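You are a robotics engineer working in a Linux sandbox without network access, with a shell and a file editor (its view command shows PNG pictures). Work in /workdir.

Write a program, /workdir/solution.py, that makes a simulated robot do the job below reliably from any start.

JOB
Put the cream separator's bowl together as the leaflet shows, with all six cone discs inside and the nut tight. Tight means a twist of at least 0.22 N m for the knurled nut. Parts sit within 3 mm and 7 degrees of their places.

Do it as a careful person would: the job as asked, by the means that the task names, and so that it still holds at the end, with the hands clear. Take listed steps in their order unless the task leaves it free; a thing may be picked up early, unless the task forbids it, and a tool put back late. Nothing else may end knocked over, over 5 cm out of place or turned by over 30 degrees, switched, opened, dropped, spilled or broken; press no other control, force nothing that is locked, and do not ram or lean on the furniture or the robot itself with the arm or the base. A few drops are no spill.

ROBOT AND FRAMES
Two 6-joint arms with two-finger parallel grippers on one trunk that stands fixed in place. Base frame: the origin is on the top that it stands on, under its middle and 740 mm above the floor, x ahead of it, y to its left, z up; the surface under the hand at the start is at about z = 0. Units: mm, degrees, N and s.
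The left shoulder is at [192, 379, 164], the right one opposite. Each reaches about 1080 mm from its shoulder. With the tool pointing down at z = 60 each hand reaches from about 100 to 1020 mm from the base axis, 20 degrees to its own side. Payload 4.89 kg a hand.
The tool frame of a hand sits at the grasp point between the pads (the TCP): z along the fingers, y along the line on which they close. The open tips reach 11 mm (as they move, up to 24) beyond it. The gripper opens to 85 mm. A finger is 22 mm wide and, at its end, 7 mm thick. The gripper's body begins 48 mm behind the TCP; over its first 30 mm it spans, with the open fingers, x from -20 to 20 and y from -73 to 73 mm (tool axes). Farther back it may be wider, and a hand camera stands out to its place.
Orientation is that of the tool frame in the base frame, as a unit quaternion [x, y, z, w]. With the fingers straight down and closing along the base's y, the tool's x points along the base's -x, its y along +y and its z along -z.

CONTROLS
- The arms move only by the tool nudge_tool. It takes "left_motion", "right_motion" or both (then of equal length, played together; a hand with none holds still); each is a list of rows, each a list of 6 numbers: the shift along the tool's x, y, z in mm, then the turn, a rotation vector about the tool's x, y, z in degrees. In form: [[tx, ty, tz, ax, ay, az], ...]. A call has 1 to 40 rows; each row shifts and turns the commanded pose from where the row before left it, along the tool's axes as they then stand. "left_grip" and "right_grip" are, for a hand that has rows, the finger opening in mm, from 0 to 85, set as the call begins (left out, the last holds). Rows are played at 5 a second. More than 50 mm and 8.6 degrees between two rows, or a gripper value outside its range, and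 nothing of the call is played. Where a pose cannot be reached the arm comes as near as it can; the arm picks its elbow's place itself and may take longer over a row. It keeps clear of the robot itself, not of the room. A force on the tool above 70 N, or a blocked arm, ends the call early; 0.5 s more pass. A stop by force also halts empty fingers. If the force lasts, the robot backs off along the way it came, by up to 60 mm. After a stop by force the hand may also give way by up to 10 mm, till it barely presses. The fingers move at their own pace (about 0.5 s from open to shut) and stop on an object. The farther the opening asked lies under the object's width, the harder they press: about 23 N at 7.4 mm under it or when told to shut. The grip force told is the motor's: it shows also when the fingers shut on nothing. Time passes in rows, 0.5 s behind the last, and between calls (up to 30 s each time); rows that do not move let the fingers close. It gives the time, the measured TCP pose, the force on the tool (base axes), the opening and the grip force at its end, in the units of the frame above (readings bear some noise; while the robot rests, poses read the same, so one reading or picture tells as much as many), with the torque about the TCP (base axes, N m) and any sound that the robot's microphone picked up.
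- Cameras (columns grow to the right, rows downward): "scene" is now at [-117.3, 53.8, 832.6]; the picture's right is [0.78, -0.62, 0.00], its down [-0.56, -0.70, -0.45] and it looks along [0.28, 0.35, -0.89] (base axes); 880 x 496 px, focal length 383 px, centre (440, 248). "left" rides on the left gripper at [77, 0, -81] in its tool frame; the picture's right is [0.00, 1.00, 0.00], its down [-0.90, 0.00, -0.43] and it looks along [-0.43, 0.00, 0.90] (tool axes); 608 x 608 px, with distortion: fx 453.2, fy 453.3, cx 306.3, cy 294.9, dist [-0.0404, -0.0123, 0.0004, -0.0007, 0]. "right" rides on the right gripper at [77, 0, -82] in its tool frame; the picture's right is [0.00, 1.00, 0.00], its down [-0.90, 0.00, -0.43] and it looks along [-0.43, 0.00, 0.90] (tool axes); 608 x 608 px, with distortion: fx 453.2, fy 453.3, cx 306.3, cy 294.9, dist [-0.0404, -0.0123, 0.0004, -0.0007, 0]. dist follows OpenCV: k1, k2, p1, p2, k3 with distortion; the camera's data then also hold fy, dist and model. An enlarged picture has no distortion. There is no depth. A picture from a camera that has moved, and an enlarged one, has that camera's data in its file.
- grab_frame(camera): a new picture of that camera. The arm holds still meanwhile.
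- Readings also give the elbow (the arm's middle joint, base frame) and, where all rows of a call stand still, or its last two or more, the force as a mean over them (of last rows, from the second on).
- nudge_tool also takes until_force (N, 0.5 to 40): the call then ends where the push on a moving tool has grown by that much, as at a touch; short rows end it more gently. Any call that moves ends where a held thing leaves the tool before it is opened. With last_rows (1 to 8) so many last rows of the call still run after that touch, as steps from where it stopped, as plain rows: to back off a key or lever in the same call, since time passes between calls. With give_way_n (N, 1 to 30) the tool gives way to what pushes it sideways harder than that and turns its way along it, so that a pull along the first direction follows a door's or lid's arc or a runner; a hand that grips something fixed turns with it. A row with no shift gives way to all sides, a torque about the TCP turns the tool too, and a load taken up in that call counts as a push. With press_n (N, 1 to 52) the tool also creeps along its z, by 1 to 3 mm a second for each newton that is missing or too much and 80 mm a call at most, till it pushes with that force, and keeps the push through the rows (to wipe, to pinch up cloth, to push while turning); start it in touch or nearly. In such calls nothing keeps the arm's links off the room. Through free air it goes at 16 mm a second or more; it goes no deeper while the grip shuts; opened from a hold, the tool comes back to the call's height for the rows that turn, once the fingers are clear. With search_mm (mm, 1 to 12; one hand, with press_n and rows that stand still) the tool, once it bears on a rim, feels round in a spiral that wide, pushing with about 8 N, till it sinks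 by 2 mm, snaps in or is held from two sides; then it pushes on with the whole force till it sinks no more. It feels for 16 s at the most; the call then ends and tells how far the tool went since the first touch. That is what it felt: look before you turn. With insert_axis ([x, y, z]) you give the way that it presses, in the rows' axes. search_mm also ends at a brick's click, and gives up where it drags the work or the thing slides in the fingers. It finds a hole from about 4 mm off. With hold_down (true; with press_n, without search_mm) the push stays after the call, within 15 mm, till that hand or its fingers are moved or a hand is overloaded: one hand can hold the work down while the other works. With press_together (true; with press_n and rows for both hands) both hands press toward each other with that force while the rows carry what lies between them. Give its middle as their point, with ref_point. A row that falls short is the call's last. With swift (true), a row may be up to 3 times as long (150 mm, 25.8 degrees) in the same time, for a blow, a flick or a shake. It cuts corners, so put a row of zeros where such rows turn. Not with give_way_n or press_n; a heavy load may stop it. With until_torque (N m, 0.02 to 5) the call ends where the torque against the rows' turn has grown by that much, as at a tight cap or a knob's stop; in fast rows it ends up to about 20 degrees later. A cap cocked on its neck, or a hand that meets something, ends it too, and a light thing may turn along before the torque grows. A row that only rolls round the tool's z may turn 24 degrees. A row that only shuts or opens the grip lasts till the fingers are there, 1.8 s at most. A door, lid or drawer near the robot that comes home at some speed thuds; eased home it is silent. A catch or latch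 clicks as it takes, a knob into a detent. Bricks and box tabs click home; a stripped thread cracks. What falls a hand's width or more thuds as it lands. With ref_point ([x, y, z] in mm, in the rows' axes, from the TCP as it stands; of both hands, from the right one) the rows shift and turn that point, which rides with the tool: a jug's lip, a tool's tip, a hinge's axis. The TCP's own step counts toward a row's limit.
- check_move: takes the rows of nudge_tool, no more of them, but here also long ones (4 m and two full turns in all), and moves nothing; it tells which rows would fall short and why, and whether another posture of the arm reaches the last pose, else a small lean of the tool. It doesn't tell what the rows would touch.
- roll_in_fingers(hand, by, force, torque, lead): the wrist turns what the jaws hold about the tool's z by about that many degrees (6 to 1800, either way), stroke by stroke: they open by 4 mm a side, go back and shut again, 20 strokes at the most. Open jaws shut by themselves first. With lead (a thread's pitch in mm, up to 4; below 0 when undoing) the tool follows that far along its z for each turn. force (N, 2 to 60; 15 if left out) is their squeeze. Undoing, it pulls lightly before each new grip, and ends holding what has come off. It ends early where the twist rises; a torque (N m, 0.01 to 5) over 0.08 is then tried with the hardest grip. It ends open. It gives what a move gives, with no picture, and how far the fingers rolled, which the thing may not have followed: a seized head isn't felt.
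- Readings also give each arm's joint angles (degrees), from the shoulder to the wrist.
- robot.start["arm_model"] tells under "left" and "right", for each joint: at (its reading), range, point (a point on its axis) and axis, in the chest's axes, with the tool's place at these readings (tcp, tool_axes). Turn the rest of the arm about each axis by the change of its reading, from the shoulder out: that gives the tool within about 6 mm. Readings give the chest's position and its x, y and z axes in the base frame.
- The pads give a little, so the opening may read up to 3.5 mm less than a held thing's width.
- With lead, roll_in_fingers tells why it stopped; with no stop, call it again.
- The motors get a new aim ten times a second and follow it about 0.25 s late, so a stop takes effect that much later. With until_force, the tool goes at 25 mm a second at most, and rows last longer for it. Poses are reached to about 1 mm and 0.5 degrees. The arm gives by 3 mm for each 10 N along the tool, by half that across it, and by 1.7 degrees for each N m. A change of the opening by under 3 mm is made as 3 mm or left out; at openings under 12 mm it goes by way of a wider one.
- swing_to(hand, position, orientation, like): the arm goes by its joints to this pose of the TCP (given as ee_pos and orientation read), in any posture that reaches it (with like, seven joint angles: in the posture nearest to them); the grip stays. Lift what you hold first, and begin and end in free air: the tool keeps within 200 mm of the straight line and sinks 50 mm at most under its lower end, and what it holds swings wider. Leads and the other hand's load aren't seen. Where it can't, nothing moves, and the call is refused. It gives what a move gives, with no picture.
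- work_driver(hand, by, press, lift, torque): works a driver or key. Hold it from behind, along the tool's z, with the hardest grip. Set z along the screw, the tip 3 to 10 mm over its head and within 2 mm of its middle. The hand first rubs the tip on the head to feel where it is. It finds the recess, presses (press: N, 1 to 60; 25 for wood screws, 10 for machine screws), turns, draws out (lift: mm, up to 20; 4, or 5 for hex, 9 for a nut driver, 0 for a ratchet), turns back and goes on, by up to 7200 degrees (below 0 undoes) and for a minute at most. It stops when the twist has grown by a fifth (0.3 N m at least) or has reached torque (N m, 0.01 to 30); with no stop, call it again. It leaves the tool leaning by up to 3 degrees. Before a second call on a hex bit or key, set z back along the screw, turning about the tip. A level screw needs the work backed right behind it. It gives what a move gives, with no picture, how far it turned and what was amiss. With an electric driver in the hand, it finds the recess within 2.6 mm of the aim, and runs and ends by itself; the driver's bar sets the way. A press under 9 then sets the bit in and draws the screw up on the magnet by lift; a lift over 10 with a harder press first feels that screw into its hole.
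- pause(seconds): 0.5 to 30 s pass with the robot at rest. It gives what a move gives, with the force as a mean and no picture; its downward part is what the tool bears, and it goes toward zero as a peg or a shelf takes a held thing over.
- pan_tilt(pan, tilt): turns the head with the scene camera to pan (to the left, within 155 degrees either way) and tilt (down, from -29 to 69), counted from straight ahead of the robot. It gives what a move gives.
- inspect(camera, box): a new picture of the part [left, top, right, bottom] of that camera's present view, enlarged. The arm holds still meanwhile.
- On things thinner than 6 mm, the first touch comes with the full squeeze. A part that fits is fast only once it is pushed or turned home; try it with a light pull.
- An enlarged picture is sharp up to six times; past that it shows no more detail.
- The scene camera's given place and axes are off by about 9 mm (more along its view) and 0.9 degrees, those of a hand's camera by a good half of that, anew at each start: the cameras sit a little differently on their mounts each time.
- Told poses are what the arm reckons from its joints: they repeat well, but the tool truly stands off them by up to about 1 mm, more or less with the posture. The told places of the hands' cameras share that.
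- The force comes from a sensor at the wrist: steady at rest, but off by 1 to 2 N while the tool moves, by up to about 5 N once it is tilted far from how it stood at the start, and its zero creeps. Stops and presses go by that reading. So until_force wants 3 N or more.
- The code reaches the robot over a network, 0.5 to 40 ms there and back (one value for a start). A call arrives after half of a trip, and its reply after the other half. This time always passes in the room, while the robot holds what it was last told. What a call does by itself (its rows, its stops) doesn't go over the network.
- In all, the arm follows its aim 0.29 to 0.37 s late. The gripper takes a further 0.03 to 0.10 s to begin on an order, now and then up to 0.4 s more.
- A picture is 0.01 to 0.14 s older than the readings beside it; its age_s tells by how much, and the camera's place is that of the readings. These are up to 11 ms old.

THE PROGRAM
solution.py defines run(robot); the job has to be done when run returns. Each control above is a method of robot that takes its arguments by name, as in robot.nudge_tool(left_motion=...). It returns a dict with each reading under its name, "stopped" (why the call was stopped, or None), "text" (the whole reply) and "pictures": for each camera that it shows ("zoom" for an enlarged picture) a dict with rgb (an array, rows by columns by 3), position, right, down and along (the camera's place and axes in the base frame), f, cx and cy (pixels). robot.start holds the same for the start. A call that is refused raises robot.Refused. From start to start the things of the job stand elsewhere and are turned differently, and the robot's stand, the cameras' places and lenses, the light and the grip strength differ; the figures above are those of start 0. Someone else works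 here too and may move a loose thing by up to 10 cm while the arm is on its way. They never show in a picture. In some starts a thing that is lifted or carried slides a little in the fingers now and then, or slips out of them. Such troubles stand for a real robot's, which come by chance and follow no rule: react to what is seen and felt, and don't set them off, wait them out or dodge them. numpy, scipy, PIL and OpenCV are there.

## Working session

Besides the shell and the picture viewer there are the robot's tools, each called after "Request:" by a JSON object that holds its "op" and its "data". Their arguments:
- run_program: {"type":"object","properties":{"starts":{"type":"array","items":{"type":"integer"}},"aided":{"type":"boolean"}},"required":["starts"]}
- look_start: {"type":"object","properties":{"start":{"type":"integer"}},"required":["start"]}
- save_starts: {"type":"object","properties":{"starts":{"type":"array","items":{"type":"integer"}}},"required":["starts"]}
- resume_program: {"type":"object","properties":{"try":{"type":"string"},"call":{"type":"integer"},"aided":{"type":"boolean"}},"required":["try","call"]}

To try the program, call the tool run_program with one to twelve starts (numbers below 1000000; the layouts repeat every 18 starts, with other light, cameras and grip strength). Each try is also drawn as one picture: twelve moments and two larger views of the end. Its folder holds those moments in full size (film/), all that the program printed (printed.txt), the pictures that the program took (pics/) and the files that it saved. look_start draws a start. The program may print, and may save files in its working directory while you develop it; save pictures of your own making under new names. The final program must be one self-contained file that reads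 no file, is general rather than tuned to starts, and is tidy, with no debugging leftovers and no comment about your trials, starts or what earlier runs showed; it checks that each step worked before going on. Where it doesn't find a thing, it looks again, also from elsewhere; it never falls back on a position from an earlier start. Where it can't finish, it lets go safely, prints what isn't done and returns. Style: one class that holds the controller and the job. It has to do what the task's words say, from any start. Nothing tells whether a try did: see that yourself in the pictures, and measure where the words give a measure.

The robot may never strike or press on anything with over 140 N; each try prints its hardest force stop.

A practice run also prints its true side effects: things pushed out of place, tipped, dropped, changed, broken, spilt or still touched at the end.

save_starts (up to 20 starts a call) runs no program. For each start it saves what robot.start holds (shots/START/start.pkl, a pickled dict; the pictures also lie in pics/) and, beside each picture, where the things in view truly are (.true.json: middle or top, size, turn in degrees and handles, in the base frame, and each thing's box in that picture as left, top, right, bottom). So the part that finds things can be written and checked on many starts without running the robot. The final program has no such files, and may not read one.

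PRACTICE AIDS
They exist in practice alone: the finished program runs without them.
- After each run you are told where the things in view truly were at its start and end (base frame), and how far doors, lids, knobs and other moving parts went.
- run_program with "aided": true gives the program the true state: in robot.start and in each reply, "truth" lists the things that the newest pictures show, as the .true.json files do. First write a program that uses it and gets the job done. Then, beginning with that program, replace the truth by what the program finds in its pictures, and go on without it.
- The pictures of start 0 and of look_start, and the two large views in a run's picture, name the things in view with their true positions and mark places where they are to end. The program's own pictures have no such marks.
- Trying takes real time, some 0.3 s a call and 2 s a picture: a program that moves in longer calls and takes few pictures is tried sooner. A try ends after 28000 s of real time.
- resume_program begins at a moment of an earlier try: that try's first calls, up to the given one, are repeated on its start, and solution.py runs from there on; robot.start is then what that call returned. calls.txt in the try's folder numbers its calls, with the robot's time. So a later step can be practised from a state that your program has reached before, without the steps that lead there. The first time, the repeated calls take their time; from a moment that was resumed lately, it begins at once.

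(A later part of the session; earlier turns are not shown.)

```bash
cd /workdir && grep -vE '^      (fit|any)' runs/048_start465/log.txt | awk '/#349 /,/#410 /' | cut -c1-700 | grep -v '^PLAN' | cut -c1-520
```

```text
  #349 t1100.0 (7) l rows26  [-185.1, 323.4, 485.9] [128. -30.  90.  60.  90.   0.] F [0.2, 0.4, 0.3] Tz -0.03 w 74.0 0.1  ['stops so far: 1']
  #350 t1107.0 (6) r rows32  [66.1, 176.1, 189.5] [  76.   16.   96.  111.   90. -122.] F [0.5, -1.0, -0.4] Tz -0.02 w 70.3 0.0  ['stops so far: 1']
  #351 pic101 (1) right 
  #352 t1116.8 (8) r rows17  [91.3, 159.8, 189.6] [ 74.  14.  98. 112.  90.  -4.] F [0.0, -0.6, 0.2] Tz -0.03 w 70.3 0.1  ['stops so far: 1']
  #353 pic102 (1) right 
STUDY cone disc [ 91.9 160.4   0. ] lean 0.0 yaw 0.3 | err [-1.1  0.4 -0.4] tilt 0 dyaw -3.7
  #354 t1121.8 (4) r rows3  [91.2, 160.5, 149.7] [ 74.  16. 101. 117.  90. -17.] F [-0.3, -0.4, 0.5] Tz 0.0 w 70.3 0.1  ['stops so far: 1']
  #355 pic103 (1) right 
LOCATE cone disc [ 92.  160.5   0. ] lean 0.0 yaw 3.7 | err [-1.   0.5 -0.5] tilt 0 dyaw -0.3
  #356 t1124.5 (2) r rows6  [91.6, 160.6, 64.0] [ 74.  23. 107. 130.  90. -20.] F [0.2, -0.7, 0.6] Tz -0.02 w 70.3 0.1  ['stops so far: 1']
  #357 t1127.1 (3) r rows2 {'until_force': 5} [91.7, 160.5, 16.4] [ 74.  27. 109. 136.  90. -20.] F [0.2, -0.9, 0.4] Tz -0.01 w 70.3 0.0  ['stops so far: 1']
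  #358 t1128.7 (2) r rows2  [91.6, 160.7, 18.8] [ 74.  27. 109. 136.  90. -20.] F [0.1, -2.1, 5.9] Tz -0.02 w 59.9 24.2  ['stops so far: 1']
  #359 t1130.5 (3) r rows7  [91.6, 160.4, 139.7] [ 74.  17. 102. 119.  90. -20.] F [-0.1, -0.4, -0.2] Tz -0.01 w 0.0 19.9 row 7 (right hand): the held thing left the tool ['stops so far: 1']
TROUBLE the cone disc slipped out of the fingers | truth [('separator', [324.0, 227.0, 52.0], 0), ('cone disc', [324.0, 227.0, 39.0], 0), ('cone disc', [324.0, 227.0, 43.0], 0), ('cone disc', [325.0, 227.0, 47.0], 0), ('cone disc', [93.0, 160.0, 10.0], 0), ('cone disc', [324.0, 226.0, 35.0], 0), ('cone disc', [100.0, 99.0, 10.0], 180), ('disc carr', [324.0, 226.0, 49.0], 0), ('top disc', [264.0, -12.0, 17.0], 0), ('sealing r', [324.0, 226.0, 17.0], 0), ('bowl hood', [193.0, 296.0, 36.0], 0), ('knurled n', [122.0, 2
  #360 t1131.7 (1) r rows2  [91.6, 160.5, 139.7] [ 74.  17. 102. 119.  90. -20.] F [0.4, -0.3, 0.0] Tz -0.02 w 11.8 0.0  ['stops so far: 1']
  #361 t1133.0 (1) r rows3  [91.9, 160.4, 190.1] [ 74.  14.  98. 111.  90. -20.] F [0.0, -0.5, -0.9] Tz -0.03 w 11.8 0.0  ['stops so far: 1']
STEP 7 cone disc call 361
  #362 pic104 (1) scene [287, 285, 553, 435]
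NOTE top(264,-12,0)2.00 base(325,227,0)2.00 cone(100,100,25)2.00 nut(121,233,0)1.00 hood(192,296,0)1.00 cone(103,149,0)0.69 missing []
TAKE left cone disc [103.2 149.4   0. ]
  #363 t1138.5 (5) r rows13  [39.5, -143.6, 348.0] [ 66. -35. 113.  79.  90.   0.] F [0.3, -0.6, -0.2] Tz -0.04 w 11.8 0.0  ['stops so far: 1']
  #364 t1143.4 (4) l rows21  [103.3, 149.6, 189.6] [ 52. -35. 137. 102.  90.  14.] F [0.1, -0.3, 0.0] Tz -0.04 w 69.9 0.0  ['stops so far: 1']
  #365 pic105 (1) left 
  #366 t1155.2 (9) l rows16  [100.7, 99.2, 189.4] [ 58. -25. 132. 108.  90. 111.] F [-0.2, -0.1, 0.1] Tz -0.03 w 69.9 0.1  ['stops so far: 1']
  #367 pic106 (1) left 
STUDY cone disc [100.4  98.9  19.1] lean 180.0 yaw 130.7 | err [ 0.4 -0.1 -0.4] tilt 180 dyaw -17.3
  #368 t1166.3 (10) l rows21  [78.5, 106.7, 84.5] [ 92.   2. 155. 173. 132.  66.] F [1.2, 0.1, -0.1] Tz -0.04 w 69.9 0.1  ['stops so far: 1']
  #369 t1169.3 (3) l rows2 {'until_force': 5} [94.6, 101.4, 28.5] [ 88.  22. 157. 198. 131.  62.] F [1.0, 0.1, -0.4] Tz -0.05 w 69.9 0.0  ['stops so far: 1']
  #370 t1171.2 (2) l rows2  [94.6, 101.4, 28.7] [ 88.  22. 157. 198. 131.  62.] F [1.1, 0.5, -0.3] Tz -0.08 w 61.4 24.3  ['stops so far: 1']
  #371 t1173.2 (3) l rows7  [94.5, 101.5, 154.4] [ 88. -15. 151. 155. 131.  62.] F [1.2, -0.3, -1.1] Tz -0.03 w 61.4 25.0  ['stops so far: 1']
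PUTDOWN left cone disc tilt 135
  #372 t1182.3 (12) l rows40  [79.2, 188.1, 164.8] [ 44.   7. 120.  59.  86.  21.] F [-1.2, -0.7, 0.4] Tz -0.28 w 61.4 24.8  ['stops so far: 1']
  #373 t1184.2 (2) l rows6  [77.2, 170.9, 153.1] [ 41.  13. 120.  58.  80.   3.] F [-2.0, -0.9, 0.9] Tz -0.35 w 61.4 24.9  ['stops so far: 1']
  #374 pic107 (1) left 
LOAD moved [-3.1  3.   1.2] [  0.9   1.6 -12. ] cone disc [ 64.9 178.7 149.5] lean 58.1 yaw 1.4 | err [-2.2  1.8 -2.5] tilt 60 dyaw 7.4
  #375 t1186.0 (2) l rows4  [81.4, 172.2, 157.0] [ 33.   8. 124.  59.  75.   4.] F [-1.7, -0.6, 0.3] Tz -0.28 w 61.4 25.5  ['stops so far: 1']
  #376 t1191.0 (7) l rows3 {'until_force': 5} [81.4, 172.2, 47.2] [ 33.  22. 129.  79.  75.   4.] F [-2.0, -1.1, 0.8] Tz -0.38 w 61.4 25.0  ['stops so far: 1']
  #377 t1192.3 (1) l rows2  [81.4, 172.2, 47.2] [ 33.  22. 129.  79.  75.   4.] F [-2.0, -1.0, 1.0] Tz -0.36 w 74.7 0.1  ['stops so far: 1']
  #378 t1193.9 (1) l rows5  [81.1, 173.0, 190.0] [ 33.   4. 122.  54.  76.   4.] F [-1.7, -0.9, 0.7] Tz -0.32 w 74.7 0.2  ['stops so far: 1']
TAKE right cone disc [ 67.8 177.2   0. ]
  #379 t1200.3 (6) l rows24  [-86.3, 302.6, 710.6] [ 95. -12.  30.  18.  90.  -1.] F [0.5, -0.1, -0.2] Tz -0.02 w 74.7 0.0  ['stops so far: 1']
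  #380 t1203.8 (3) r rows14  [67.5, 177.3, 190.2] [ 76.  16.  95. 111.  90. -79.] F [-0.1, -0.6, 0.3] Tz -0.03 w 69.9 0.0  ['stops so far: 1']
  #381 pic108 (1) right 
  #382 t1215.4 (10) r rows25  [96.1, 159.3, 190.6] [ 73.  14.  98. 112.  90.  67.] F [0.1, -0.5, -0.2] Tz -0.02 w 69.9 0.0  ['stops so far: 1']
  #383 pic109 (1) right 
STUDY cone disc [ 97.2 159.8   0. ] lean 0.0 yaw 0.4 | err [-0.8 -0.2 -0.4] tilt 0 dyaw -3.6
  #384 t1225.8 (8) r rows13  [97.6, 159.9, 150.3] [ 73.  16. 101. 117.  90. -18.] F [-0.3, -0.7, -0.2] Tz -0.02 w 69.9 0.2  ['stops so far: 1']
  #385 pic110 (1) right 
LOCATE cone disc [ 97.3 161.    0. ] lean 0.0 yaw -30.1 | err [-0.7  1.  -0.5] tilt 0 dyaw 25.9
  #386 t1228.7 (2) r rows6  [97.2, 161.3, 64.1] [ 73.  23. 107. 130.  90. -17.] F [-0.2, -0.7, 0.3] Tz -0.01 w 69.9 0.1  ['stops so far: 1']
  #387 t1231.2 (2) r rows2 {'until_force': 5} [97.7, 160.6, 16.3] [ 73.  27. 109. 136.  90. -17.] F [0.5, -0.4, 0.1] Tz -0.01 w 69.9 0.2  ['stops so far: 1']
  #388 t1233.1 (4) r rows2  [97.2, 161.2, 18.5] [ 73.  27. 109. 136.  90. -17.] F [-0.5, -1.7, 4.3] Tz -0.02 w 61.4 24.3  ['stops so far: 1']
  #389 t1235.1 (4) r rows7  [97.2, 160.9, 142.3] [ 73.  17. 102. 119.  90. -17.] F [-0.3, -1.0, -0.9] Tz -0.04 w 61.4 24.9  ['stops so far: 1']
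  #390 t1238.8 (7) r rows15  [269.7, 211.2, 145.0] [  60.   27.   86.  113.   90. -136.] F [-0.6, -1.3, -0.2] Tz -0.02 w 61.4 24.7  ['stops so far: 1']
  #391 pic111 (1) right 
LOAD moved [ 0.8 -1.   5. ] [0.1 0.2 8.4] cone disc [271.1 211.8 131.5] lean 0.1 yaw 83.8 | err [-0.9 -0.2  1. ] tilt 0 dyaw -0.2
BOWL base [323.2 226.8   0. ] lean 0.0 yaw 14.5 | err [-0.8 -0.2 -0.5] tilt 0 
   carrier dyaw -0.5
  #392 t1240.6 (3) r rows3  [322.0, 226.9, 139.3] [  57.   31.   80.  111.   90. -130.] F [-0.4, -1.3, -1.0] Tz -0.03 w 61.4 25.0  ['stops so far: 1']
  #393 t1244.2 (9) r rows2 {'until_force': 5} [321.9, 226.7, 72.7] [  57.   35.   85.  120.   90. -129.] F [0.5, -1.5, 1.0] Tz -0.02 w 61.4 24.8 row 2 (right hand): TOUCH ['stops so far: 1']
TROUBLE the cone disc stuck 12 mm above its place | truth [('separator', [324.0, 227.0, 52.0], 0), ('cone disc', [324.0, 227.0, 39.0], 0), ('cone disc', [324.0, 227.0, 43.0], 0), ('cone disc', [325.0, 227.0, 47.0], 0), ('cone disc', [272.0, 211.0, 136.0], 0), ('cone disc', [324.0, 226.0, 35.0], 0), ('cone disc', [272.0, 212.0, 140.0], 0), ('disc carr', [324.0, 226.0, 49.0], 0), ('top disc', [264.0, -12.0, 17.0], 0), ('sealing r', [324.0, 226.0, 17.0], 0), ('bowl hood', [193.0, 296.0, 36.0], 0), ('knurled n', [122.0
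  #394 t1245.7 (4) r rows4  [321.4, 226.5, 190.5] [  57.   29.   76.  105.   90. -129.] F [0.0, -0.6, -0.4] Tz -0.03 w 61.4 24.9  ['stops so far: 1']
STEP 7 cone disc call 394
  #395 t1252.1 (13) r rows29  [381.5, 233.3, 139.9] [ 53.  35.  74. 109.  90.  47.] F [-0.7, -0.6, -0.4] Tz -0.01 w 61.4 24.6  ['stops so far: 1']
  #396 pic112 (1) right 
LOAD moved [-0.  -0.   0.1] [ 0.1 -0.1 -0.3] cone disc [380.  232.9 126.4] lean 0.1 yaw -105.5 | err [-1.  -0.1  1. ] tilt 0 dyaw -0.5
BOWL base [323.1 227.    0. ] lean 0.0 yaw 14.5 | err [-0.9  0.  -0.5] tilt 0 
   carrier dyaw -0.5
  #397 t1254.1 (3) r rows3  [324.1, 226.9, 139.1] [ 57.  32.  80. 112.  90.  50.] F [0.2, -0.4, -0.8] Tz -0.03 w 61.4 24.4  ['stops so far: 1']
  #398 t1257.7 (8) r rows2 {'until_force': 5} [324.7, 227.1, 72.8] [ 57.  35.  84. 120.  90.  50.] F [-0.3, -1.2, 0.9] Tz -0.02 w 61.4 24.9 row 2 (right hand): TOUCH ['stops so far: 1']
TROUBLE the cone disc stuck 12 mm above its place | truth [('separator', [324.0, 227.0, 52.0], 0), ('cone disc', [324.0, 227.0, 39.0], 0), ('cone disc', [324.0, 227.0, 43.0], 0), ('cone disc', [324.0, 227.0, 47.0], 0), ('cone disc', [381.0, 233.0, 131.0], 0), ('cone disc', [324.0, 227.0, 35.0], 0), ('cone disc', [381.0, 233.0, 135.0], 0), ('disc carr', [324.0, 227.0, 49.0], 0), ('top disc', [264.0, -12.0, 17.0], 0), ('sealing r', [324.0, 226.0, 17.0], 0), ('bowl hood', [193.0, 296.0, 36.0], 0), ('knurled n', [122.0
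  #399 t1259.1 (4) r rows4  [324.5, 227.1, 190.4] [ 57.  29.  76. 105.  90.  50.] F [0.0, -0.9, -1.0] Tz -0.05 w 61.4 24.8  ['stops so far: 1']
PUTDOWN right cone disc tilt -0
  #400 t1266.1 (12) r rows23  [159.2, 40.7, 144.2] [ 61.   2. 119. 121.  90. -70.] F [0.1, -0.5, -0.3] Tz -0.04 w 61.4 25.0  ['heard: thud', 'stops so far: 1']
  #401 pic113 (2) right 
LOAD moved [-0.  -0.   0.1] [-0.1  0.1 -0. ] cone disc [160.4  39.8 130.8] lean 0.2 yaw 19.8 | err [-0.7  0.7  0.4] tilt 0 dyaw -0.2
  #402 t1267.4 (2) r rows2  [159.2, 40.7, 144.2] [ 61.   2. 119. 121.  90. -70.] F [0.3, -0.5, -0.3] Tz -0.04 w 61.4 24.7  ['stops so far: 1']
  #403 t1272.6 (7) r rows3 {'until_force': 5} [158.3, 40.8, 37.8] [ 61.  13. 126. 140.  90. -71.] F [0.1, -0.1, 0.4] Tz -0.04 w 61.4 24.6 row 3 (right hand): TOUCH ['stops so far: 1']
  #404 t1274.3 (2) r rows2  [158.3, 40.8, 37.8] [ 61.  13. 126. 140.  90. -71.] F [0.1, -0.4, -0.3] Tz -0.04 w 74.4 0.0  ['stops so far: 1']
  #405 t1275.9 (2) r rows5  [158.8, 40.7, 189.8] [ 61.  -1. 115. 114.  90. -71.] F [0.4, -0.8, -0.9] Tz -0.02 w 74.4 0.0  ['stops so far: 1']
STEP 7 cone disc call 405
TAKE left cone disc [159.5  39.9   0. ]
  #406 t1283.2 (6) r rows21  [-180.1, -124.8, 193.1] [108. -15. 126. 111.  90.   0.] F [0.6, -1.0, 0.2] Tz -0.02 w 74.4 0.1  ['stops so far: 1']
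  #407 t1288.4 (5) l rows23  [158.6, 40.1, 189.3] [ 55. -13. 125. 112.  90. -71.] F [0.3, -0.2, 0.0] Tz -0.04 w 70.7 0.1  ['stops so far: 1']
  #408 pic114 (1) left 
  #409 t1302.2 (10) l rows33  [176.8, 51.7, 189.0] [ 52. -14. 126. 112.  90. 136.] F [0.0, 0.2, 0.0] Tz -0.04 w 70.7 0.1  ['stops so far: 1']
  #410 pic115 (1) left 
```

```bash
cd /workdir && grep -vE '^      (fit|any)' runs/048_start465/log.txt | awk '/#44 /,/#86 /' | cut -c1-330; grep -vE '^      (fit|any)' runs/048_start457/log.txt | awk '/#226 /,/#245 /' | cut -c1-330
```

```text
  #44 pic19 (1) right 
LOAD moved [-0.1 -0.1  0. ] [-0. -0. -0.] sealing ring [220.7 236.6 126.5] lean 0.3 yaw -44.8 | err [-1.3  0.6  0. ] tilt 0 
BOWL base [322.4 226.8   0. ] lean 0.0 yaw 0.0 | err [-1.6 -0.2 -0.5] tilt 0 
  #45 t121.7 (3) r rows4  [314.5, 189.0, 149.0] [  70.   29.   99.  143.  133. -111.] F [-1.5, -1.3, -3.0] Tz 0.13 w 6.3 24.4  
  #46 t126.3 (6) r rows3 {'until_force': 5} [314.3, 189.2, 50.8] [  70.   39.  101.  154.  133. -110.] F [-0.9, -1.0, -2.5] Tz 0.1 w 6.3 24.6  
  #47 t127.5 (2) r rows2  [314.3, 189.2, 50.7] [  70.   39.  101.  154.  133. -110.] F [-1.0, -1.2, -2.6] Tz 0.12 w 14.1 0.0  
  #48 t128.9 (1) r rows4  [314.3, 189.3, 190.0] [  70.   26.   96.  137.  133. -110.] F [-0.5, -1.6, -2.8] Tz 0.14 w 14.1 0.1  
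  #49 t131.4 (2) r rows9  [322.8, 227.0, 189.5] [  57.   29.   76.  105.   90. -117.] F [0.1, -0.9, -0.8] Tz -0.01 w 14.1 0.0  
  #50 pic20 (1) right 
BOWL base [322.6 226.8   0. ] lean 0.0 yaw 0.0 | err [-1.4 -0.2 -0.5] tilt 0 
SEAT True want 14.0 sealing ring [322.8 225.6  13.5] lean 1.0 yaw -0.0 | err [-1.2 -0.3 -1. ] tilt 0 
ONBOWL [('separator', 0.0, 0), ('sealing r', 14.0, 0)]
STEP 2 disc carrier call 50
TAKE left disc carrier [464.6 212.8   0. ]
CALIBRATE left
PLAN right True [[57, 29, 76, 105, 90, -117], [67, -16, 120, 105, 90, -117], [83, -24, 120, 97, 90, -82], [110, -11, 112, 102, 90, -97], [109, -15, 126, 111, 90, 0]] 1.1s
  #51 t138.4 (7) r rows40  [-54.8, -84.6, 265.6] [ 87. -22. 120.  98.  90. -83.] F [-0.3, -0.3, -0.5] Tz -0.02 w 14.1 0.1  
  #52 t139.8 (2) r rows4  [-44.7, -88.1, 252.3] [ 85. -23. 122.  99.  90. -65.] F [0.0, -0.5, 0.1] Tz -0.01 w 14.1 0.0  
TROUBLE the right hand fell short | truth [('separator', [324.0, 227.0, 52.0], 0), ('cone disc', [345.0, 382.0, 36.0], 0), ('cone disc', [413.0, 450.0, 36.0], 0), ('cone disc', [481.0, 518.0, 36.0], 0), ('cone disc', [413.0, 314.0, 36.0], 0), ('cone disc', [481.0, 382.0, 36.0], 0), ('cone disc', [549.0, 450.0, 36.0], 0), ('disc 
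  #53 t141.3 (1) l rows2  [-2.2, 242.0, 710.3] [ 64. -12.  30.  18.  90.  -0.] F [-0.1, -0.3, -0.3] Tz 0.01 w 32.6 0.1  
STEP 2 disc carrier call 53
TAKE left disc carrier [464.6 212.8   0. ]
CALIBRATE left
  #54 t146.0 (4) l rows19  [263.1, -10.9, 189.9] [ 48.  -0. 114. 114.  90.  14.] F [-0.3, 0.0, 0.1] Tz 0.02 w 26.3 0.0  
  #55 pic21 (1) left 
LOCATE top disc [267.3 -13.3   0. ] lean 0.0 yaw 0.0 | err [ 3.3 -1.3 -0.5] tilt 0 
  #56 t148.6 (2) l rows7  [325.1, -13.2, 169.7] [ 43.   5. 111. 116.  90.  43.] F [-0.3, 0.0, -0.2] Tz 0.03 w 26.3 0.0  
  #57 pic22 (1) left 
LOCATE top disc [271.2 -11.8   0. ] lean 0.0 yaw 0.0 | err [ 7.2  0.2 -0.5] tilt 0 
  #58 t150.6 (2) l rows4  [267.5, -12.8, 259.7] [ 48.  -3. 106. 103.  90.  48.] F [0.4, -0.3, 0.0] Tz -0.01 w 26.3 0.1  
  #59 pic23 (1) left 
LOCATE top disc [268.3 -10.9   0. ] lean 0.0 yaw -0.0 | err [ 4.3  1.1 -0.5] tilt 0 
  #60 t154.4 (3) l rows13  [267.4, 44.2, 260.1] [ 43. -10. 112. 102.  90. 133.] F [-0.1, -0.7, -0.3] Tz 0.04 w 26.3 0.1  
  #61 pic24 (1) left 
LOCATE top disc [263.   -5.4   0. ] lean 0.0 yaw -0.0 | err [-1.   6.6 -0.5] tilt 0 
  #62 t157.7 (3) l rows5  [267.7, -13.3, 169.9] [ 48.   2. 115. 117.  90. 138.] F [0.3, -0.3, 0.2] Tz -0.01 w 26.3 0.0  
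  #63 pic25 (1) left 
LOCATE top disc [264.   -7.5   0. ] lean 0.0 yaw -0.0 | err [-0.   4.5 -0.5] tilt 0 
  #64 t167.2 (8) l rows40  [215.0, -13.4, 169.4] [  53.   -1.  118.  117.   90. -102.] F [-0.1, -0.1, 0.4] Tz -0.01 w 26.3 0.1  
  #65 t168.9 (2) l rows5  [210.6, -13.8, 169.9] [  54.   -2.  118.  117.   90. -126.] F [0.2, -0.1, 0.0] Tz 0.0 w 26.3 0.1  
  #66 pic26 (1) left 
LOCATE top disc [259.5 -13.1   0. ] lean 0.0 yaw -0.0 | err [-4.5 -1.1 -0.5] tilt 0 
  #67 t170.9 (2) l rows4  [267.2, -13.1, 260.1] [  48.   -3.  106.  103.   90. -132.] F [-0.5, -0.2, -0.4] Tz -0.01 w 26.3 0.2  
  #68 pic27 (1) left 
LOCATE top disc [260.3 -13.4   0. ] lean 0.0 yaw 0.0 | err [-3.7 -1.4 -0.5] tilt 0 
   solve err 0.35 [264.  -11.9  -0. ]
   solve err 0.35 [264. -12.  -0.]
   solve err 0.35 [264. -12.  -0.]
MOUNT [  0.8  -2.6 -13.5] [-0.2, -0.48, 0.09]
  #69 t174.8 (3) l rows10  [464.1, 213.7, 191.0] [  10.   -4.  117.  113.   90. -140.] F [0.4, -0.1, 0.1] Tz 0.01 w 26.3 0.0  
  #70 pic28 (1) left 
  #71 t183.4 (7) l rows10  [465.1, 212.7, 190.4] [ 10.  -3. 117. 114.  90. -80.] F [-0.4, -0.2, -0.3] Tz 0.03 w 26.3 0.0  
  #72 pic29 (1) left 
STUDY disc carrier [466.1 212.5   0. ] lean 0.0 yaw 25.2 | err [ 0.1  0.5 -0.5] tilt 0 dyaw 0.2
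  #73 t191.7 (6) l rows5  [466.4, 213.1, 150.4] [ 10.  -0. 121. 120.  90. -55.] F [-0.4, 0.0, 0.3] Tz -0.01 w 26.3 0.1  
  #74 pic30 (1) left 
LOCATE disc carrier [466.4 212.5   0. ] lean 0.0 yaw 25.8 | err [ 0.4  0.5 -0.5] tilt 0 dyaw 0.8
  #75 t194.2 (2) l rows6  [466.1, 212.3, 101.6] [ 10.   4. 124. 128.  90. -54.] F [-0.6, -0.4, 0.0] Tz 0.0 w 26.3 0.0  
  #76 t196.9 (3) l rows2 {'until_force': 5} [466.4, 212.3, 47.9] [ 10.  10. 128. 138.  90. -54.] F [0.1, -0.3, 0.0] Tz -0.01 w 26.3 0.0  
  #77 t198.2 (1) l rows2  [466.4, 212.3, 47.9] [ 10.  10. 128. 138.  90. -54.] F [-0.3, -0.6, 0.2] Tz 0.02 w 0.0 20.5  
TROUBLE the fingers shut on 0 mm, not on the disc carrier | truth [('separator', [324.0, 227.0, 52.0], 0), ('cone disc', [345.0, 382.0, 36.0], 0), ('cone disc', [413.0, 450.0, 36.0], 0), ('cone disc', [481.0, 518.0, 36.0], 0), ('cone disc', [413.0, 314.0, 36.0], 0), ('cone disc', [481.0, 382.0, 36.0], 0), ('cone disc', [549.0, 4
  #78 t199.4 (1) l rows2  [466.4, 212.3, 47.9] [ 10.  10. 128. 138.  90. -54.] F [-0.3, -0.6, 0.1] Tz 0.01 w 11.8 0.0  
  #79 t201.1 (2) l rows5  [465.7, 212.5, 189.8] [ 10.  -3. 117. 114.  90. -54.] F [-0.3, 0.1, -0.8] Tz -0.03 w 11.8 0.0  
STEP 2 disc carrier call 79
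TAKE left disc carrier [466.4 212.5   0. ]
  #80 t202.9 (2) l rows5  [466.3, 212.7, 190.4] [ 10.  -3. 117. 114.  90. -84.] F [0.1, -0.4, 0.0] Tz -0.02 w 26.6 0.0  
  #81 pic31 (1) left 
  #82 t214.7 (10) l rows40  [488.0, 203.0, 190.3] [ 11.   0. 113. 114.  90. 156.] F [-0.3, -0.4, 0.0] Tz -0.03 w 26.6 0.1  
  #83 pic32 (2) left 
TROUBLE the disc carrier is no longer where it was seen | truth [('separator', [324.0, 227.0, 52.0], 0), ('cone disc', [345.0, 382.0, 36.0], 0), ('cone disc', [413.0, 450.0, 36.0], 0), ('cone disc', [481.0, 518.0, 36.0], 0), ('cone disc', [413.0, 314.0, 36.0], 0), ('cone disc', [481.0, 382.0, 36.0], 0), ('cone disc', [549.0, 450
  #84 t219.4 (4) l rows2  [488.0, 203.0, 190.3] [ 11.   0. 113. 114.  90. 156.] F [-0.3, -0.6, 0.0] Tz -0.02 w 26.6 0.1  
STEP 2 disc carrier call 84
  #85 pan_tilt {'pan': -20, 'tilt': 52} None
  #86 pic33 (1) scene [123, 244, 389, 394]
  #226 t659.0 (3) r rows7  [194.7, -91.1, 155.2] [ 70.  -9. 150. 167. 128.  51.] F [2.0, -0.8, 1.2] Tz 0.12 w 61.1 30.8  
PUTDOWN right cone disc tilt 135
PLAN right False [[70, -9, 150, 167, 128, 51], [75, 13, 103, 83, 122, 141], [56, 30, 95, 50, 104, -4]] 0.3s
  #227 t668.2 (12) r rows40  [185.8, -94.8, 150.0] [ 58.  28.  96.  54. 106.  13.] F [2.5, 2.0, 0.1] Tz -0.31 w 0.0 24.9 row 40 (right hand): the held thing left the tool ['heard: thud']
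TROUBLE the cone disc slipped out of the fingers | truth []
  #228 t669.4 (1) r rows2  [185.8, -94.8, 150.0] [ 58.  28.  96.  54. 106.  13.] F [1.9, 1.9, -0.2] Tz -0.24 w 12.0 0.1  
  #229 t670.4 (1) r rows2  [185.8, -95.1, 189.6] [ 58.  25.  93.  48. 106.  13.] F [2.0, 1.7, -0.2] Tz -0.29 w 12.0 0.2  
STEP 7 cone disc call 229
  #230 pan_tilt {'pan': 20, 'tilt': 63} None
  #231 pic67 (1) scene [389, 265, 655, 415]
NOTE base(282,254,0)2.00 hood(134,9,0)2.00 cone(200,320,24)2.00 top(113,169,0)1.00 nut(19,86,0)1.00 cone(158,-177,27)0.82 missing []
TAKE right cone disc [ 158.4 -176.9   27. ]
  #232 t678.6 (6) r rows19  [157.7, -176.6, 190.2] [ 37. -38. 138. 100.  90.   8.] F [0.3, 0.6, 0.5] Tz 0.01 w 70.1 0.1  
  #233 pic68 (1) right 
  #234 t687.0 (7) r rows10  [174.4, -177.9, 189.9] [ 35. -37. 137. 101.  90.  65.] F [-0.6, 0.2, 0.0] Tz -0.01 w 70.1 0.0  
  #235 pic69 (1) right 
STUDY cone disc [ 174.5 -177.6    0. ] lean 0.0 yaw 0.7 | err [ 1.5  0.4 -0.4] tilt 0 dyaw -12.3
  #236 t695.1 (7) r rows8  [155.9, -146.2, 149.4] [ 55. -20. 136. 109. 104. 115.] F [1.3, -0.2, -0.1] Tz -0.05 w 70.1 0.1  
  #237 pic70 (1) right 
LOCATE cone disc [ 174.  -177.9    0. ] lean 0.0 yaw 12.9 | err [ 1.   0.1 -0.5] tilt 0 dyaw -0.1
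  #238 t697.7 (2) r rows6  [173.2, -176.5, 66.3] [ 49. -15. 148. 129. 104. 107.] F [1.2, 1.0, -0.3] Tz -0.06 w 70.1 0.1  
  #239 t700.2 (2) r rows2 {'until_force': 5} [173.5, -177.1, 18.6] [ 49.  -6. 152. 143. 104. 106.] F [1.8, 0.9, 0.9] Tz -0.06 w 70.1 1.1  
  #240 t701.9 (3) r rows2  [172.9, -174.6, 26.5] [ 49.  -7. 151. 140. 104. 107.] F [-2.9, 2.0, 23.2] Tz -0.12 w 52.5 28.2  
TROUBLE the fingers shut on 52 mm, not on the cone disc | truth [('separator', [282.0, 254.0, 52.0], 0), ('cone disc', [281.0, 255.0, 35.0], 0), ('cone disc', [200.0, 320.0, 10.0], 180), ('cone disc', [281.0, 255.0, 47.0], 0), ('cone disc', [173.0, -178.0, 10.0], 0), ('cone disc', [282.0, 255.0, 39.0], 0), ('cone disc', [281.0, 
  #241 t704.1 (3) r rows2  [173.3, -173.9, 31.2] [ 49.  -8. 151. 139. 104. 107.] F [0.9, 0.2, -0.2] Tz -0.03 w 64.3 0.0  
  #242 t705.6 (1) r rows5  [173.6, -176.6, 189.4] [ 49. -28. 134. 102. 104. 106.] F [1.0, 0.5, -1.0] Tz -0.08 w 64.3 0.1  
STEP 7 cone disc call 242
TAKE left cone disc [ 174.  -177.9    0. ]
PLAN left False [[112, -30, 90, 60, 90, 0], [68, -21, 100, 79, 90, -70], [66, 17, 93, 111, 90, -166]] 0.4s
PLAN right True None 9.6s
PLAN right True None 8.1s
PLAN right True None 6.7s
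PLAN right True None 10.3s
PLAN left True [[112, -30, 90, 60, 90, 0], [112, -30, 90, 60, 90, 0]] 0.0s
  #243 t735.8 (23) l rows2  [-149.0, 259.5, 485.7] [112. -30.  90.  60.  90.  -0.] F [-0.1, -0.7, -0.3] Tz -0.02 w 70.1 0.0  
PLAN left False [[112, -30, 90, 60, 90, 0], [80, -30, 90, 60, 90, -123], [66, 17, 93, 111, 90, -166]] 0.1s
PLAN right True None 7.5s
PLAN right True None 7.3s
PLAN right True None 7.5s
TROUBLE no clear way for the left hand | truth [('separator', [282.0, 254.0, 52.0], 0), ('cone disc', [281.0, 255.0, 35.0], 0), ('cone disc', [200.0, 320.0, 10.0], 180), ('cone disc', [281.0, 255.0, 47.0], 0), ('cone disc', [173.0, -178.0, 10.0], 0), ('cone disc', [282.0, 255.0, 39.0], 0), ('cone disc', [281.0, 255.0, 43.0], 0),
  #244 t759.2 (18) l rows2  [-149.0, 259.5, 485.7] [112. -30.  90.  60.  90.  -0.] F [-0.7, -0.4, -0.3] Tz -0.02 w 70.1 0.0  
STEP 7 cone disc call 244
TAKE left cone disc [ 174.  -177.9    0. ]
PLAN left False [[112, -30, 90, 60, 90, 0], [80, -30, 90, 60, 90, -138], [66, 17, 93, 111, 90, -166]] 0.1s
PLAN right True None 7.6s
PLAN right True None 7.8s
PLAN right True None 12.5s
PLAN left True [[112, -30, 90, 60, 90, 0], [112, -30, 90, 60, 90, 0]] 0.0s
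  #245 t783.7 (17) l rows2  [-149.0, 259.5, 485.7] [112. -30.  90.  60.  90.  -0.] F [-0.3, -0.7, -0.1] Tz -0.01 w 70.1 0.0  
```

```bash
cd /workdir && cat src/p3_arm.py && cat off.py | head -60
```

```text
# ------------------------------------------------------------------------------------------------------ the arms

HANDS = ('right', 'left')
SIDE = {'right': 1.0, 'left': -1.0}
OTHER = {'right': 'left', 'left': 'right'}
SHOULDER = {hand: np.array([60.0, -420.0 * SIDE[hand], 164.0]) for hand in HANDS}
UPPER_ARM, FOREARM, WRIST_OFFSET, WRIST_LINK, HAND_LENGTH = 425.0, 392.0, 134.0, 100.0, 242.0
SHOULDER_SWEEP = 232.0
JOINT_LOW = np.array([-166.0, -90.0, 14.0, -60.0, 30.0, -168.0])
JOINT_HIGH = np.array([166.0, 105.0, 158.0, 265.0, 150.0, 168.0])
JOINT_LEVER = np.array([9.0, 9.0, 7.0, 4.0, 4.0, 1.5])   # about how many mm the hand goes for a degree
CAMERA_MOUNT = frame((77, 0, -81.4), (0, -25.5, 0)) @ frame(turn=(0, 0, 90))
FROM_BELOW = 97.0   # the tilt from which the tool comes at a part from its foot's side, and takes it by the rim

# What the robot keeps its arms off: standing cylinders (x, y, radius, top), and spheres up the head's mast.
MAST_FOOT = [(0, 0, 60, 45), (0, 0, 42, 125)]
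MAST = np.vstack([np.linspace((0, 0, 110, 24), (-160, 0, 800, 22), 28), [(-140, 0, 830, 90)]])
COLUMN = {hand: [(*SHOULDER[hand][:2], radius, top) for radius, top in ((106, 60), (81, 200), (62, 235))]
          for hand in HANDS}
BODY = MAST_FOOT + COLUMN['right'] + COLUMN['left']

# Where the groups begin in the list of an arm's spheres.
UPPER_ARM_FROM, FOREARM_FROM, WRIST_FROM, HAND_FROM, FINGERS_FROM = 2, 16, 24, 38, 42


def pointing_down(position, yaw, tilt=0.0):
    """A tool pose whose camera looks toward the azimuth yaw; tilt leans the camera over the fingertips."""
    return upright(position, yaw) @ frame(turn=(0, 180 + tilt, 0))


def solve_mount(tools, sightings):
    """A camera's pose on its hand, from where it saw one point of the bench top at each of the tool's poses.
    Also gives that point and the mean error."""
    def errors(unknown):
        mount = CAMERA_MOUNT @ frame(unknown[:3], unknown[3:6])
        misses = np.array([apply(inverse(tool @ mount), unknown[6:]) for tool in tools]) - sightings
        return misses - 0.6 * unit(sightings) * (misses * unit(sightings)).sum(axis=1, keepdims=True)

    prior = np.r_[np.full(3, 0.05), np.full(3, 0.5), 0, 0, 3.0]
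    guess = np.r_[np.zeros(6), apply(tools[0] @ CAMERA_MOUNT, sightings[0])]
    unknown = least_squares(lambda unknown: np.r_[errors(unknown).ravel(), prior * unknown], guess).x
    return CAMERA_MOUNT @ frame(unknown[:3], unknown[3:6]), unknown[6:], np.linalg.norm(errors(unknown), axis=1).mean()


def width_at(part, tilt):
    return 2 * part.radius if abs(tilt) > FROM_BELOW else part.width


def regrips_needed(part, tilt):
    """How often a part that is taken at this tilt has to be set down and taken anew before it can be stood upright.
    A disc doesn't stay on its side, but it can be tipped onto its foot from a grip that turns the camera up."""
    if part is DISC:
        return 1 * ((tilt < -FROM_BELOW) | (tilt > 147))
    return 1 * (abs(tilt) > FROM_BELOW) + (abs(tilt) > part.lying + 57)


def stances_for(part, tilt):
    """How a part that is held at this tilt may be set down: its leans, the gaps under it, and the tilt of the next
    grip if that needs room. Held from its side, it may be let go leaning, and sinks onto its foot."""
    regrips = regrips_needed(part, tilt)
    if regrips and part is DISC:
        return [180], [0], [135]
    if regrips:
        leans, next_tilt = ([part.lying, part.lying + 15], 90) if regrips == 1 else ([180], 135)
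        return leans, [0], [np.copysign(next_tilt, tilt)]
    if tilt > FROM_BELOW:
        return [60], [8, 20, 32], []
    return np.arange(0, np.clip(abs(tilt) - 27, 1, 46), 15), [0], []


def grip_on(part, yaw, tilt):
    """The tool's pose in the frame of a part that it holds. Tilted fingers take it near their lower corner."""
    if abs(tilt) > FROM_BELOW:
        by_the_rim = altered(part, hold=(0, 0, part.height - 1), depth=7, width=width_at(part, tilt))
        return turned_over(part, np.eye(4)) @ grip_on(by_the_rim, yaw, wrap(tilt - 180))
    shift = ((11 - part.depth) * np.clip(tilt / 45, -1, 1), 0, part.depth - tip_reach(part.width))
    return upright((0, 0, 0), yaw) @ pointing_down(part.hold, 0, tilt) @ frame(shift)


def tilt_of(tool):
    """How far a tool leans its camera over the fingertips."""
    return np.degrees(np.arctan2(tool[2, 0], -tool[2, 2]))


def lowest_tip(tool, opening):
    """The height of the fingertips' lowest corner."""
    return apply(tool, grid([-11, 11], [-opening / 2 - 7, opening / 2 + 7], [tip_reach(opening)]))[:, 2].min()


def linkage(hand, joints):
    """The joints' places and axes and the tool's poses, for rows of six joint angles."""
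    swing, lift, bend, pitch, roll, spin = np.radians(np.atleast_2d(joints)).T[:, :, None]
    out = heading(np.degrees(SIDE[hand] * swing[:, 0]))
    inward = SIDE[hand] * np.cross(UP, out)
    elbow = SHOULDER[hand] + UPPER_ARM * (np.sin(lift) * out + np.cos(lift) * UP)
    wrist = elbow + FOREARM * (np.sin(lift + bend) * out + np.cos(lift + bend) * UP)
    droop = lift + bend - pitch
    link = np.cos(droop) * out - np.sin(droop) * UP
    z = np.cos(roll) * inward - np.sin(roll) * (np.sin(droop) * out + np.cos(droop) * UP)
    x = -np.cos(spin) * link - SIDE[hand] * np.sin(spin) * np.cross(z, link)
    knuckle = wrist + WRIST_OFFSET * inward + WRIST_LINK * link
    tool = np.tile(np.eye(4), (len(out), 1, 1))
    tool[:, :3] = np.stack([x, np.cross(z, x), z, knuckle + HAND_LENGTH * z], axis=-1)
    return Record(inward=inward, elbow=elbow, wrist=wrist, link=link, knuckle=knuckle, tool=tool,
                  reach=((knuckle - SHOULDER[hand]) * out).sum(axis=1))


def joints_for(hand, tool):
    """The elbow-up joint angles that reach a tool pose, or NaNs."""
    x, y, z, position = tool[:3].T
    knuckle = position - HAND_LENGTH * z - SHOULDER[hand]
    with np.errstate(invalid='ignore'):
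        swing = SIDE[hand] * np.arctan2(knuckle[1], knuckle[0]) - np.arcsin(WRIST_OFFSET / np.hypot(*knuckle[:2]))
        out = heading(np.degrees(SIDE[hand] * swing))
        inward = SIDE[hand] * np.cross(UP, out)
        link = unit(SIDE[hand] * np.cross(z, inward))
        wrist = knuckle - WRIST_LINK * link
        ahead, above = wrist @ out, wrist[2]
        bend = np.arccos((ahead ** 2 + above ** 2 - UPPER_ARM ** 2 - FOREARM ** 2) / (2 * UPPER_ARM * FOREARM))
        lift = np.arctan2(ahead, above) - np.arctan2(FOREARM * np.sin(bend), UPPER_ARM + FOREARM * np.cos(bend))
        pitch = lift + bend - np.arctan2(-link[2], link @ out)
        spin = SIDE[hand] * np.arctan2(y @ link, -x @ link)
        return np.degrees([wrap(swing, 2 * np.pi), lift, bend, pitch, np.arccos(z @ inward), spin])


def spin_of(hand, tool):
    """How far the wrist is rolled from its middle at a tool pose, clockwise as seen from behind the tool."""
    return SIDE[hand] * joints_for(hand, tool)[5]


def within_limits(joints):
    return np.all((joints > JOINT_LOW) & (joints < JOINT_HIGH), axis=-1)


def postures_between(start, end, stride=14.0):
    """Joint angles along the straight way between two postures, about a stride of the hand apart."""
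    return np.linspace(start, end, 2 + int(np.linalg.norm((end - start) * JOINT_LEVER) / stride))


def bars_shoulder(site):
    """Whether a spindle at this site stands where a shoulder would sweep over it."""
    return any(apart(site, frame(place)) < SHOULDER_SWEEP for place in SHOULDER.values())


def stations_of(hand):
    """Postures to travel by and to wait in: with the hand down over the bench, or drawn up over its column."""
    places = np.random.default_rng(0).uniform((-280, -420, 170), (700, 700, 400), (950, 3))
    down = [joints_for(hand, pointing_down(place, 0)) for place in places if np.hypot(*place[:2]) < 720]
    drawn_up = [(swing, lift, bend, lift + bend, 90, 0) for swing in range(-160, 161, 16)
                for lift, bend in ((-12, 30), (-30, 90))]
    stations = np.vstack([down, drawn_up]) * [1, 1, 1, 1, 1, 0]
    return stations[within_limits(stations) & (stations[:, 1] > -35)]


def postures_near(hand, tool, random):
    """Postures with the tool shifted and turned from a pose, at about the same height."""
    changes = random.uniform((-260, -260, 10, -100), (260, 260, 30, 100), (150, 4))
    return [joints_for(hand, upright(tool[:3, 3] + change[:3], change[3]) @ frame(-tool[:3, 3]) @ tool)
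            for change in changes]


def hand_spheres(opening, load=()):
    """Spheres (x, y, z, radius) in the tool frame: camera and side box, then palm, fingers and the load's."""
    half, tip = opening / 2, tip_reach(opening)
    fingers = [(x, side * y, z, radius) for side in (-1, 1) for x, y, z, radius in (
        (-6, half + 3, tip - 5, 7), (6, half + 3, tip - 5, 7), (0, half + 7, tip - 22, 14),
        (0, half + 10, tip - 44, 19), (0, 30 + half / 2, -66, 23))]
    return np.array([(80, 0, -92, 27), (52, 0, -104, 18), (-39, 0, -80, 23), (-39, 0, -105, 23), (0, 0, -76, 32),
                     *fingers, *load], float)


def arm_spheres(hand, joints, on_hand):
    """Centres (a row of them for each row of joint angles) and radii of spheres that enclose an arm with room."""
    arm = linkage(hand, joints)
    shoulder, inward, z = SHOULDER[hand], arm.inward, arm.tool[:, :3, 2]
    outer_wrist = arm.wrist + WRIST_OFFSET * inward
    links = [(shoulder + 110 * inward, shoulder + 160 * inward, 2, 68),
             (shoulder + 138 * inward, arm.elbow + 138 * inward, 10, 62),
             (arm.elbow + 160 * inward, arm.elbow + 10 * inward, 4, 70),
             (0.9 * arm.elbow + 0.1 * arm.wrist + 7 * inward, arm.wrist + 7 * inward, 8, 54),
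             (arm.wrist - 25 * inward, outer_wrist, 5, 52),
             (outer_wrist - 25 * arm.link, arm.knuckle, 4, 52),
             (arm.knuckle - 25 * z, arm.knuckle + 135 * z, 5, 48)]
    centres = [np.linspace(start, end, count, axis=1) for start, end, count, _ in links]
    centres.append(apply_each(arm.tool, on_hand[:, :3]))
    radii = [np.full(count, radius) for _, _, count, radius in links] + [on_hand[:, 3]]
    return np.concatenate(centres, axis=1), np.concatenate(radii)


def gap_to_spheres(centres, others, radii):
    flat = centres.reshape(-1, 3)
    gaps = [(cdist(some, others) - radii).min(axis=1) for some in np.array_split(flat, 1 + len(flat) // 500)]
    return np.concatenate(gaps).reshape(centres.shape[:-1])


def gap_to_cylinders(centres, cylinders):
    cylinders = np.array(cylinders, float).reshape(-1, 4)
    flat = centres.reshape(-1, 3)
    beside, above = cdist(flat[:, :2], cylinders[:, :2]) - cylinders[:, 2], flat[:, 2:] - cylinders[:, 3]
    gaps = np.hypot(beside.clip(0), above.clip(0)) + np.maximum(beside, above).clip(None, 0)
    return gaps.min(axis=1, initial=1e3).reshape(centres.shape[:-1])


def gap_to_itself(centres, radii):
    """For each sphere of the wrist and hand, the gap to the links that it can fold against."""
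    gaps = np.full(centres.shape[:2], 1e3)
    for first, links in ((WRIST_FROM + 9, slice(0, FOREARM_FROM - 4)), (HAND_FROM, slice(0, WRIST_FROM))):
        between = np.linalg.norm(centres[:, first:, None] - centres[:, None, links], axis=3) - radii[links] - 24
        gaps[:, first:] = between.min(axis=2)
    return gaps


def gap_to_wall(centres, side):
    """The gap to a wall, to the shelf that it may carry and, for wrist and hand, to that shelf's brackets."""
    out, height = side.offset - centres @ side.normal, centres[..., 2]
    brackets = 0.57 * out - 0.82 * (height - 540)
    brackets[:, :WRIST_FROM] = 1e3
    return np.minimum(out - 45, np.maximum(out - 260, np.minimum(705 - height, brackets)))


def rows_between(start, end, twist):
    """Rows for nudge_tool that take the tool along the straight line between two poses."""
    change = inverse(start) @ end
    turn = turn_of(change)
    count = int(np.ceil(max(np.linalg.norm(change[:3, 3]) / 47, np.linalg.norm(turn) / twist, 1e-3)))
    return [[*(frame(turn=-turn * index / count)[:3, :3] @ change[:3, 3] / count).tolist(), *(turn / count).tolist()]
            for index in range(count)]


import json,glob,cv2,numpy as np
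np.set_printoptions(precision=2,suppress=True,linewidth=200)
def loadpic(f):
    f=f[:-4] if f.endswith('.png') else f
    j=json.load(open(f+'.json'));j['rgb']=cv2.imread(f+'.png')[:,:,::-1].copy();return j
def draw(V,view,body,pose,others=(),img=None,col=(0,255,0)):
    if img is None: img=view.image.clip(0,255).astype(np.uint8)[:,:,::-1].copy()
    P,N=V.edges_in_sight(view,body,pose,others)
    for u in V.project(view,V.apply(pose,P)): cv2.circle(img,tuple(np.rint(u*16).astype(int).tolist()),18,col,-1,cv2.LINE_AA,4)
    return img
def sheet(ims,out,cols,size=None):
    if size: ims=[cv2.resize(i,(size,int(size*i.shape[0]/i.shape[1])),interpolation=cv2.INTER_AREA) for i in ims]
    h=max(i.shape[0] for i in ims);w=max(i.shape[1] for i in ims)
    W=np.zeros((h*((len(ims)+cols-1)//cols),w*cols,3),np.uint8)
    for k,i in enumerate(ims): W[h*(k//cols):h*(k//cols)+i.shape[0],w*(k%cols):w*(k%cols)+i.shape[1]]=i
    cv2.imwrite(out,W)
def pic(run,n): return loadpic(sorted(glob.glob(f'/workdir/runs/{run}/pics/*.png'),key=lambda f:int(f.split('/')[-1].split('_')[0]))[n+2])
import pickle
def metas(run):
    f=open(f'/workdir/runs/{run}/views.pkl','rb');out=[]
    while True:
        try: out.append(pickle.load(f))
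        except EOFError: return out
```

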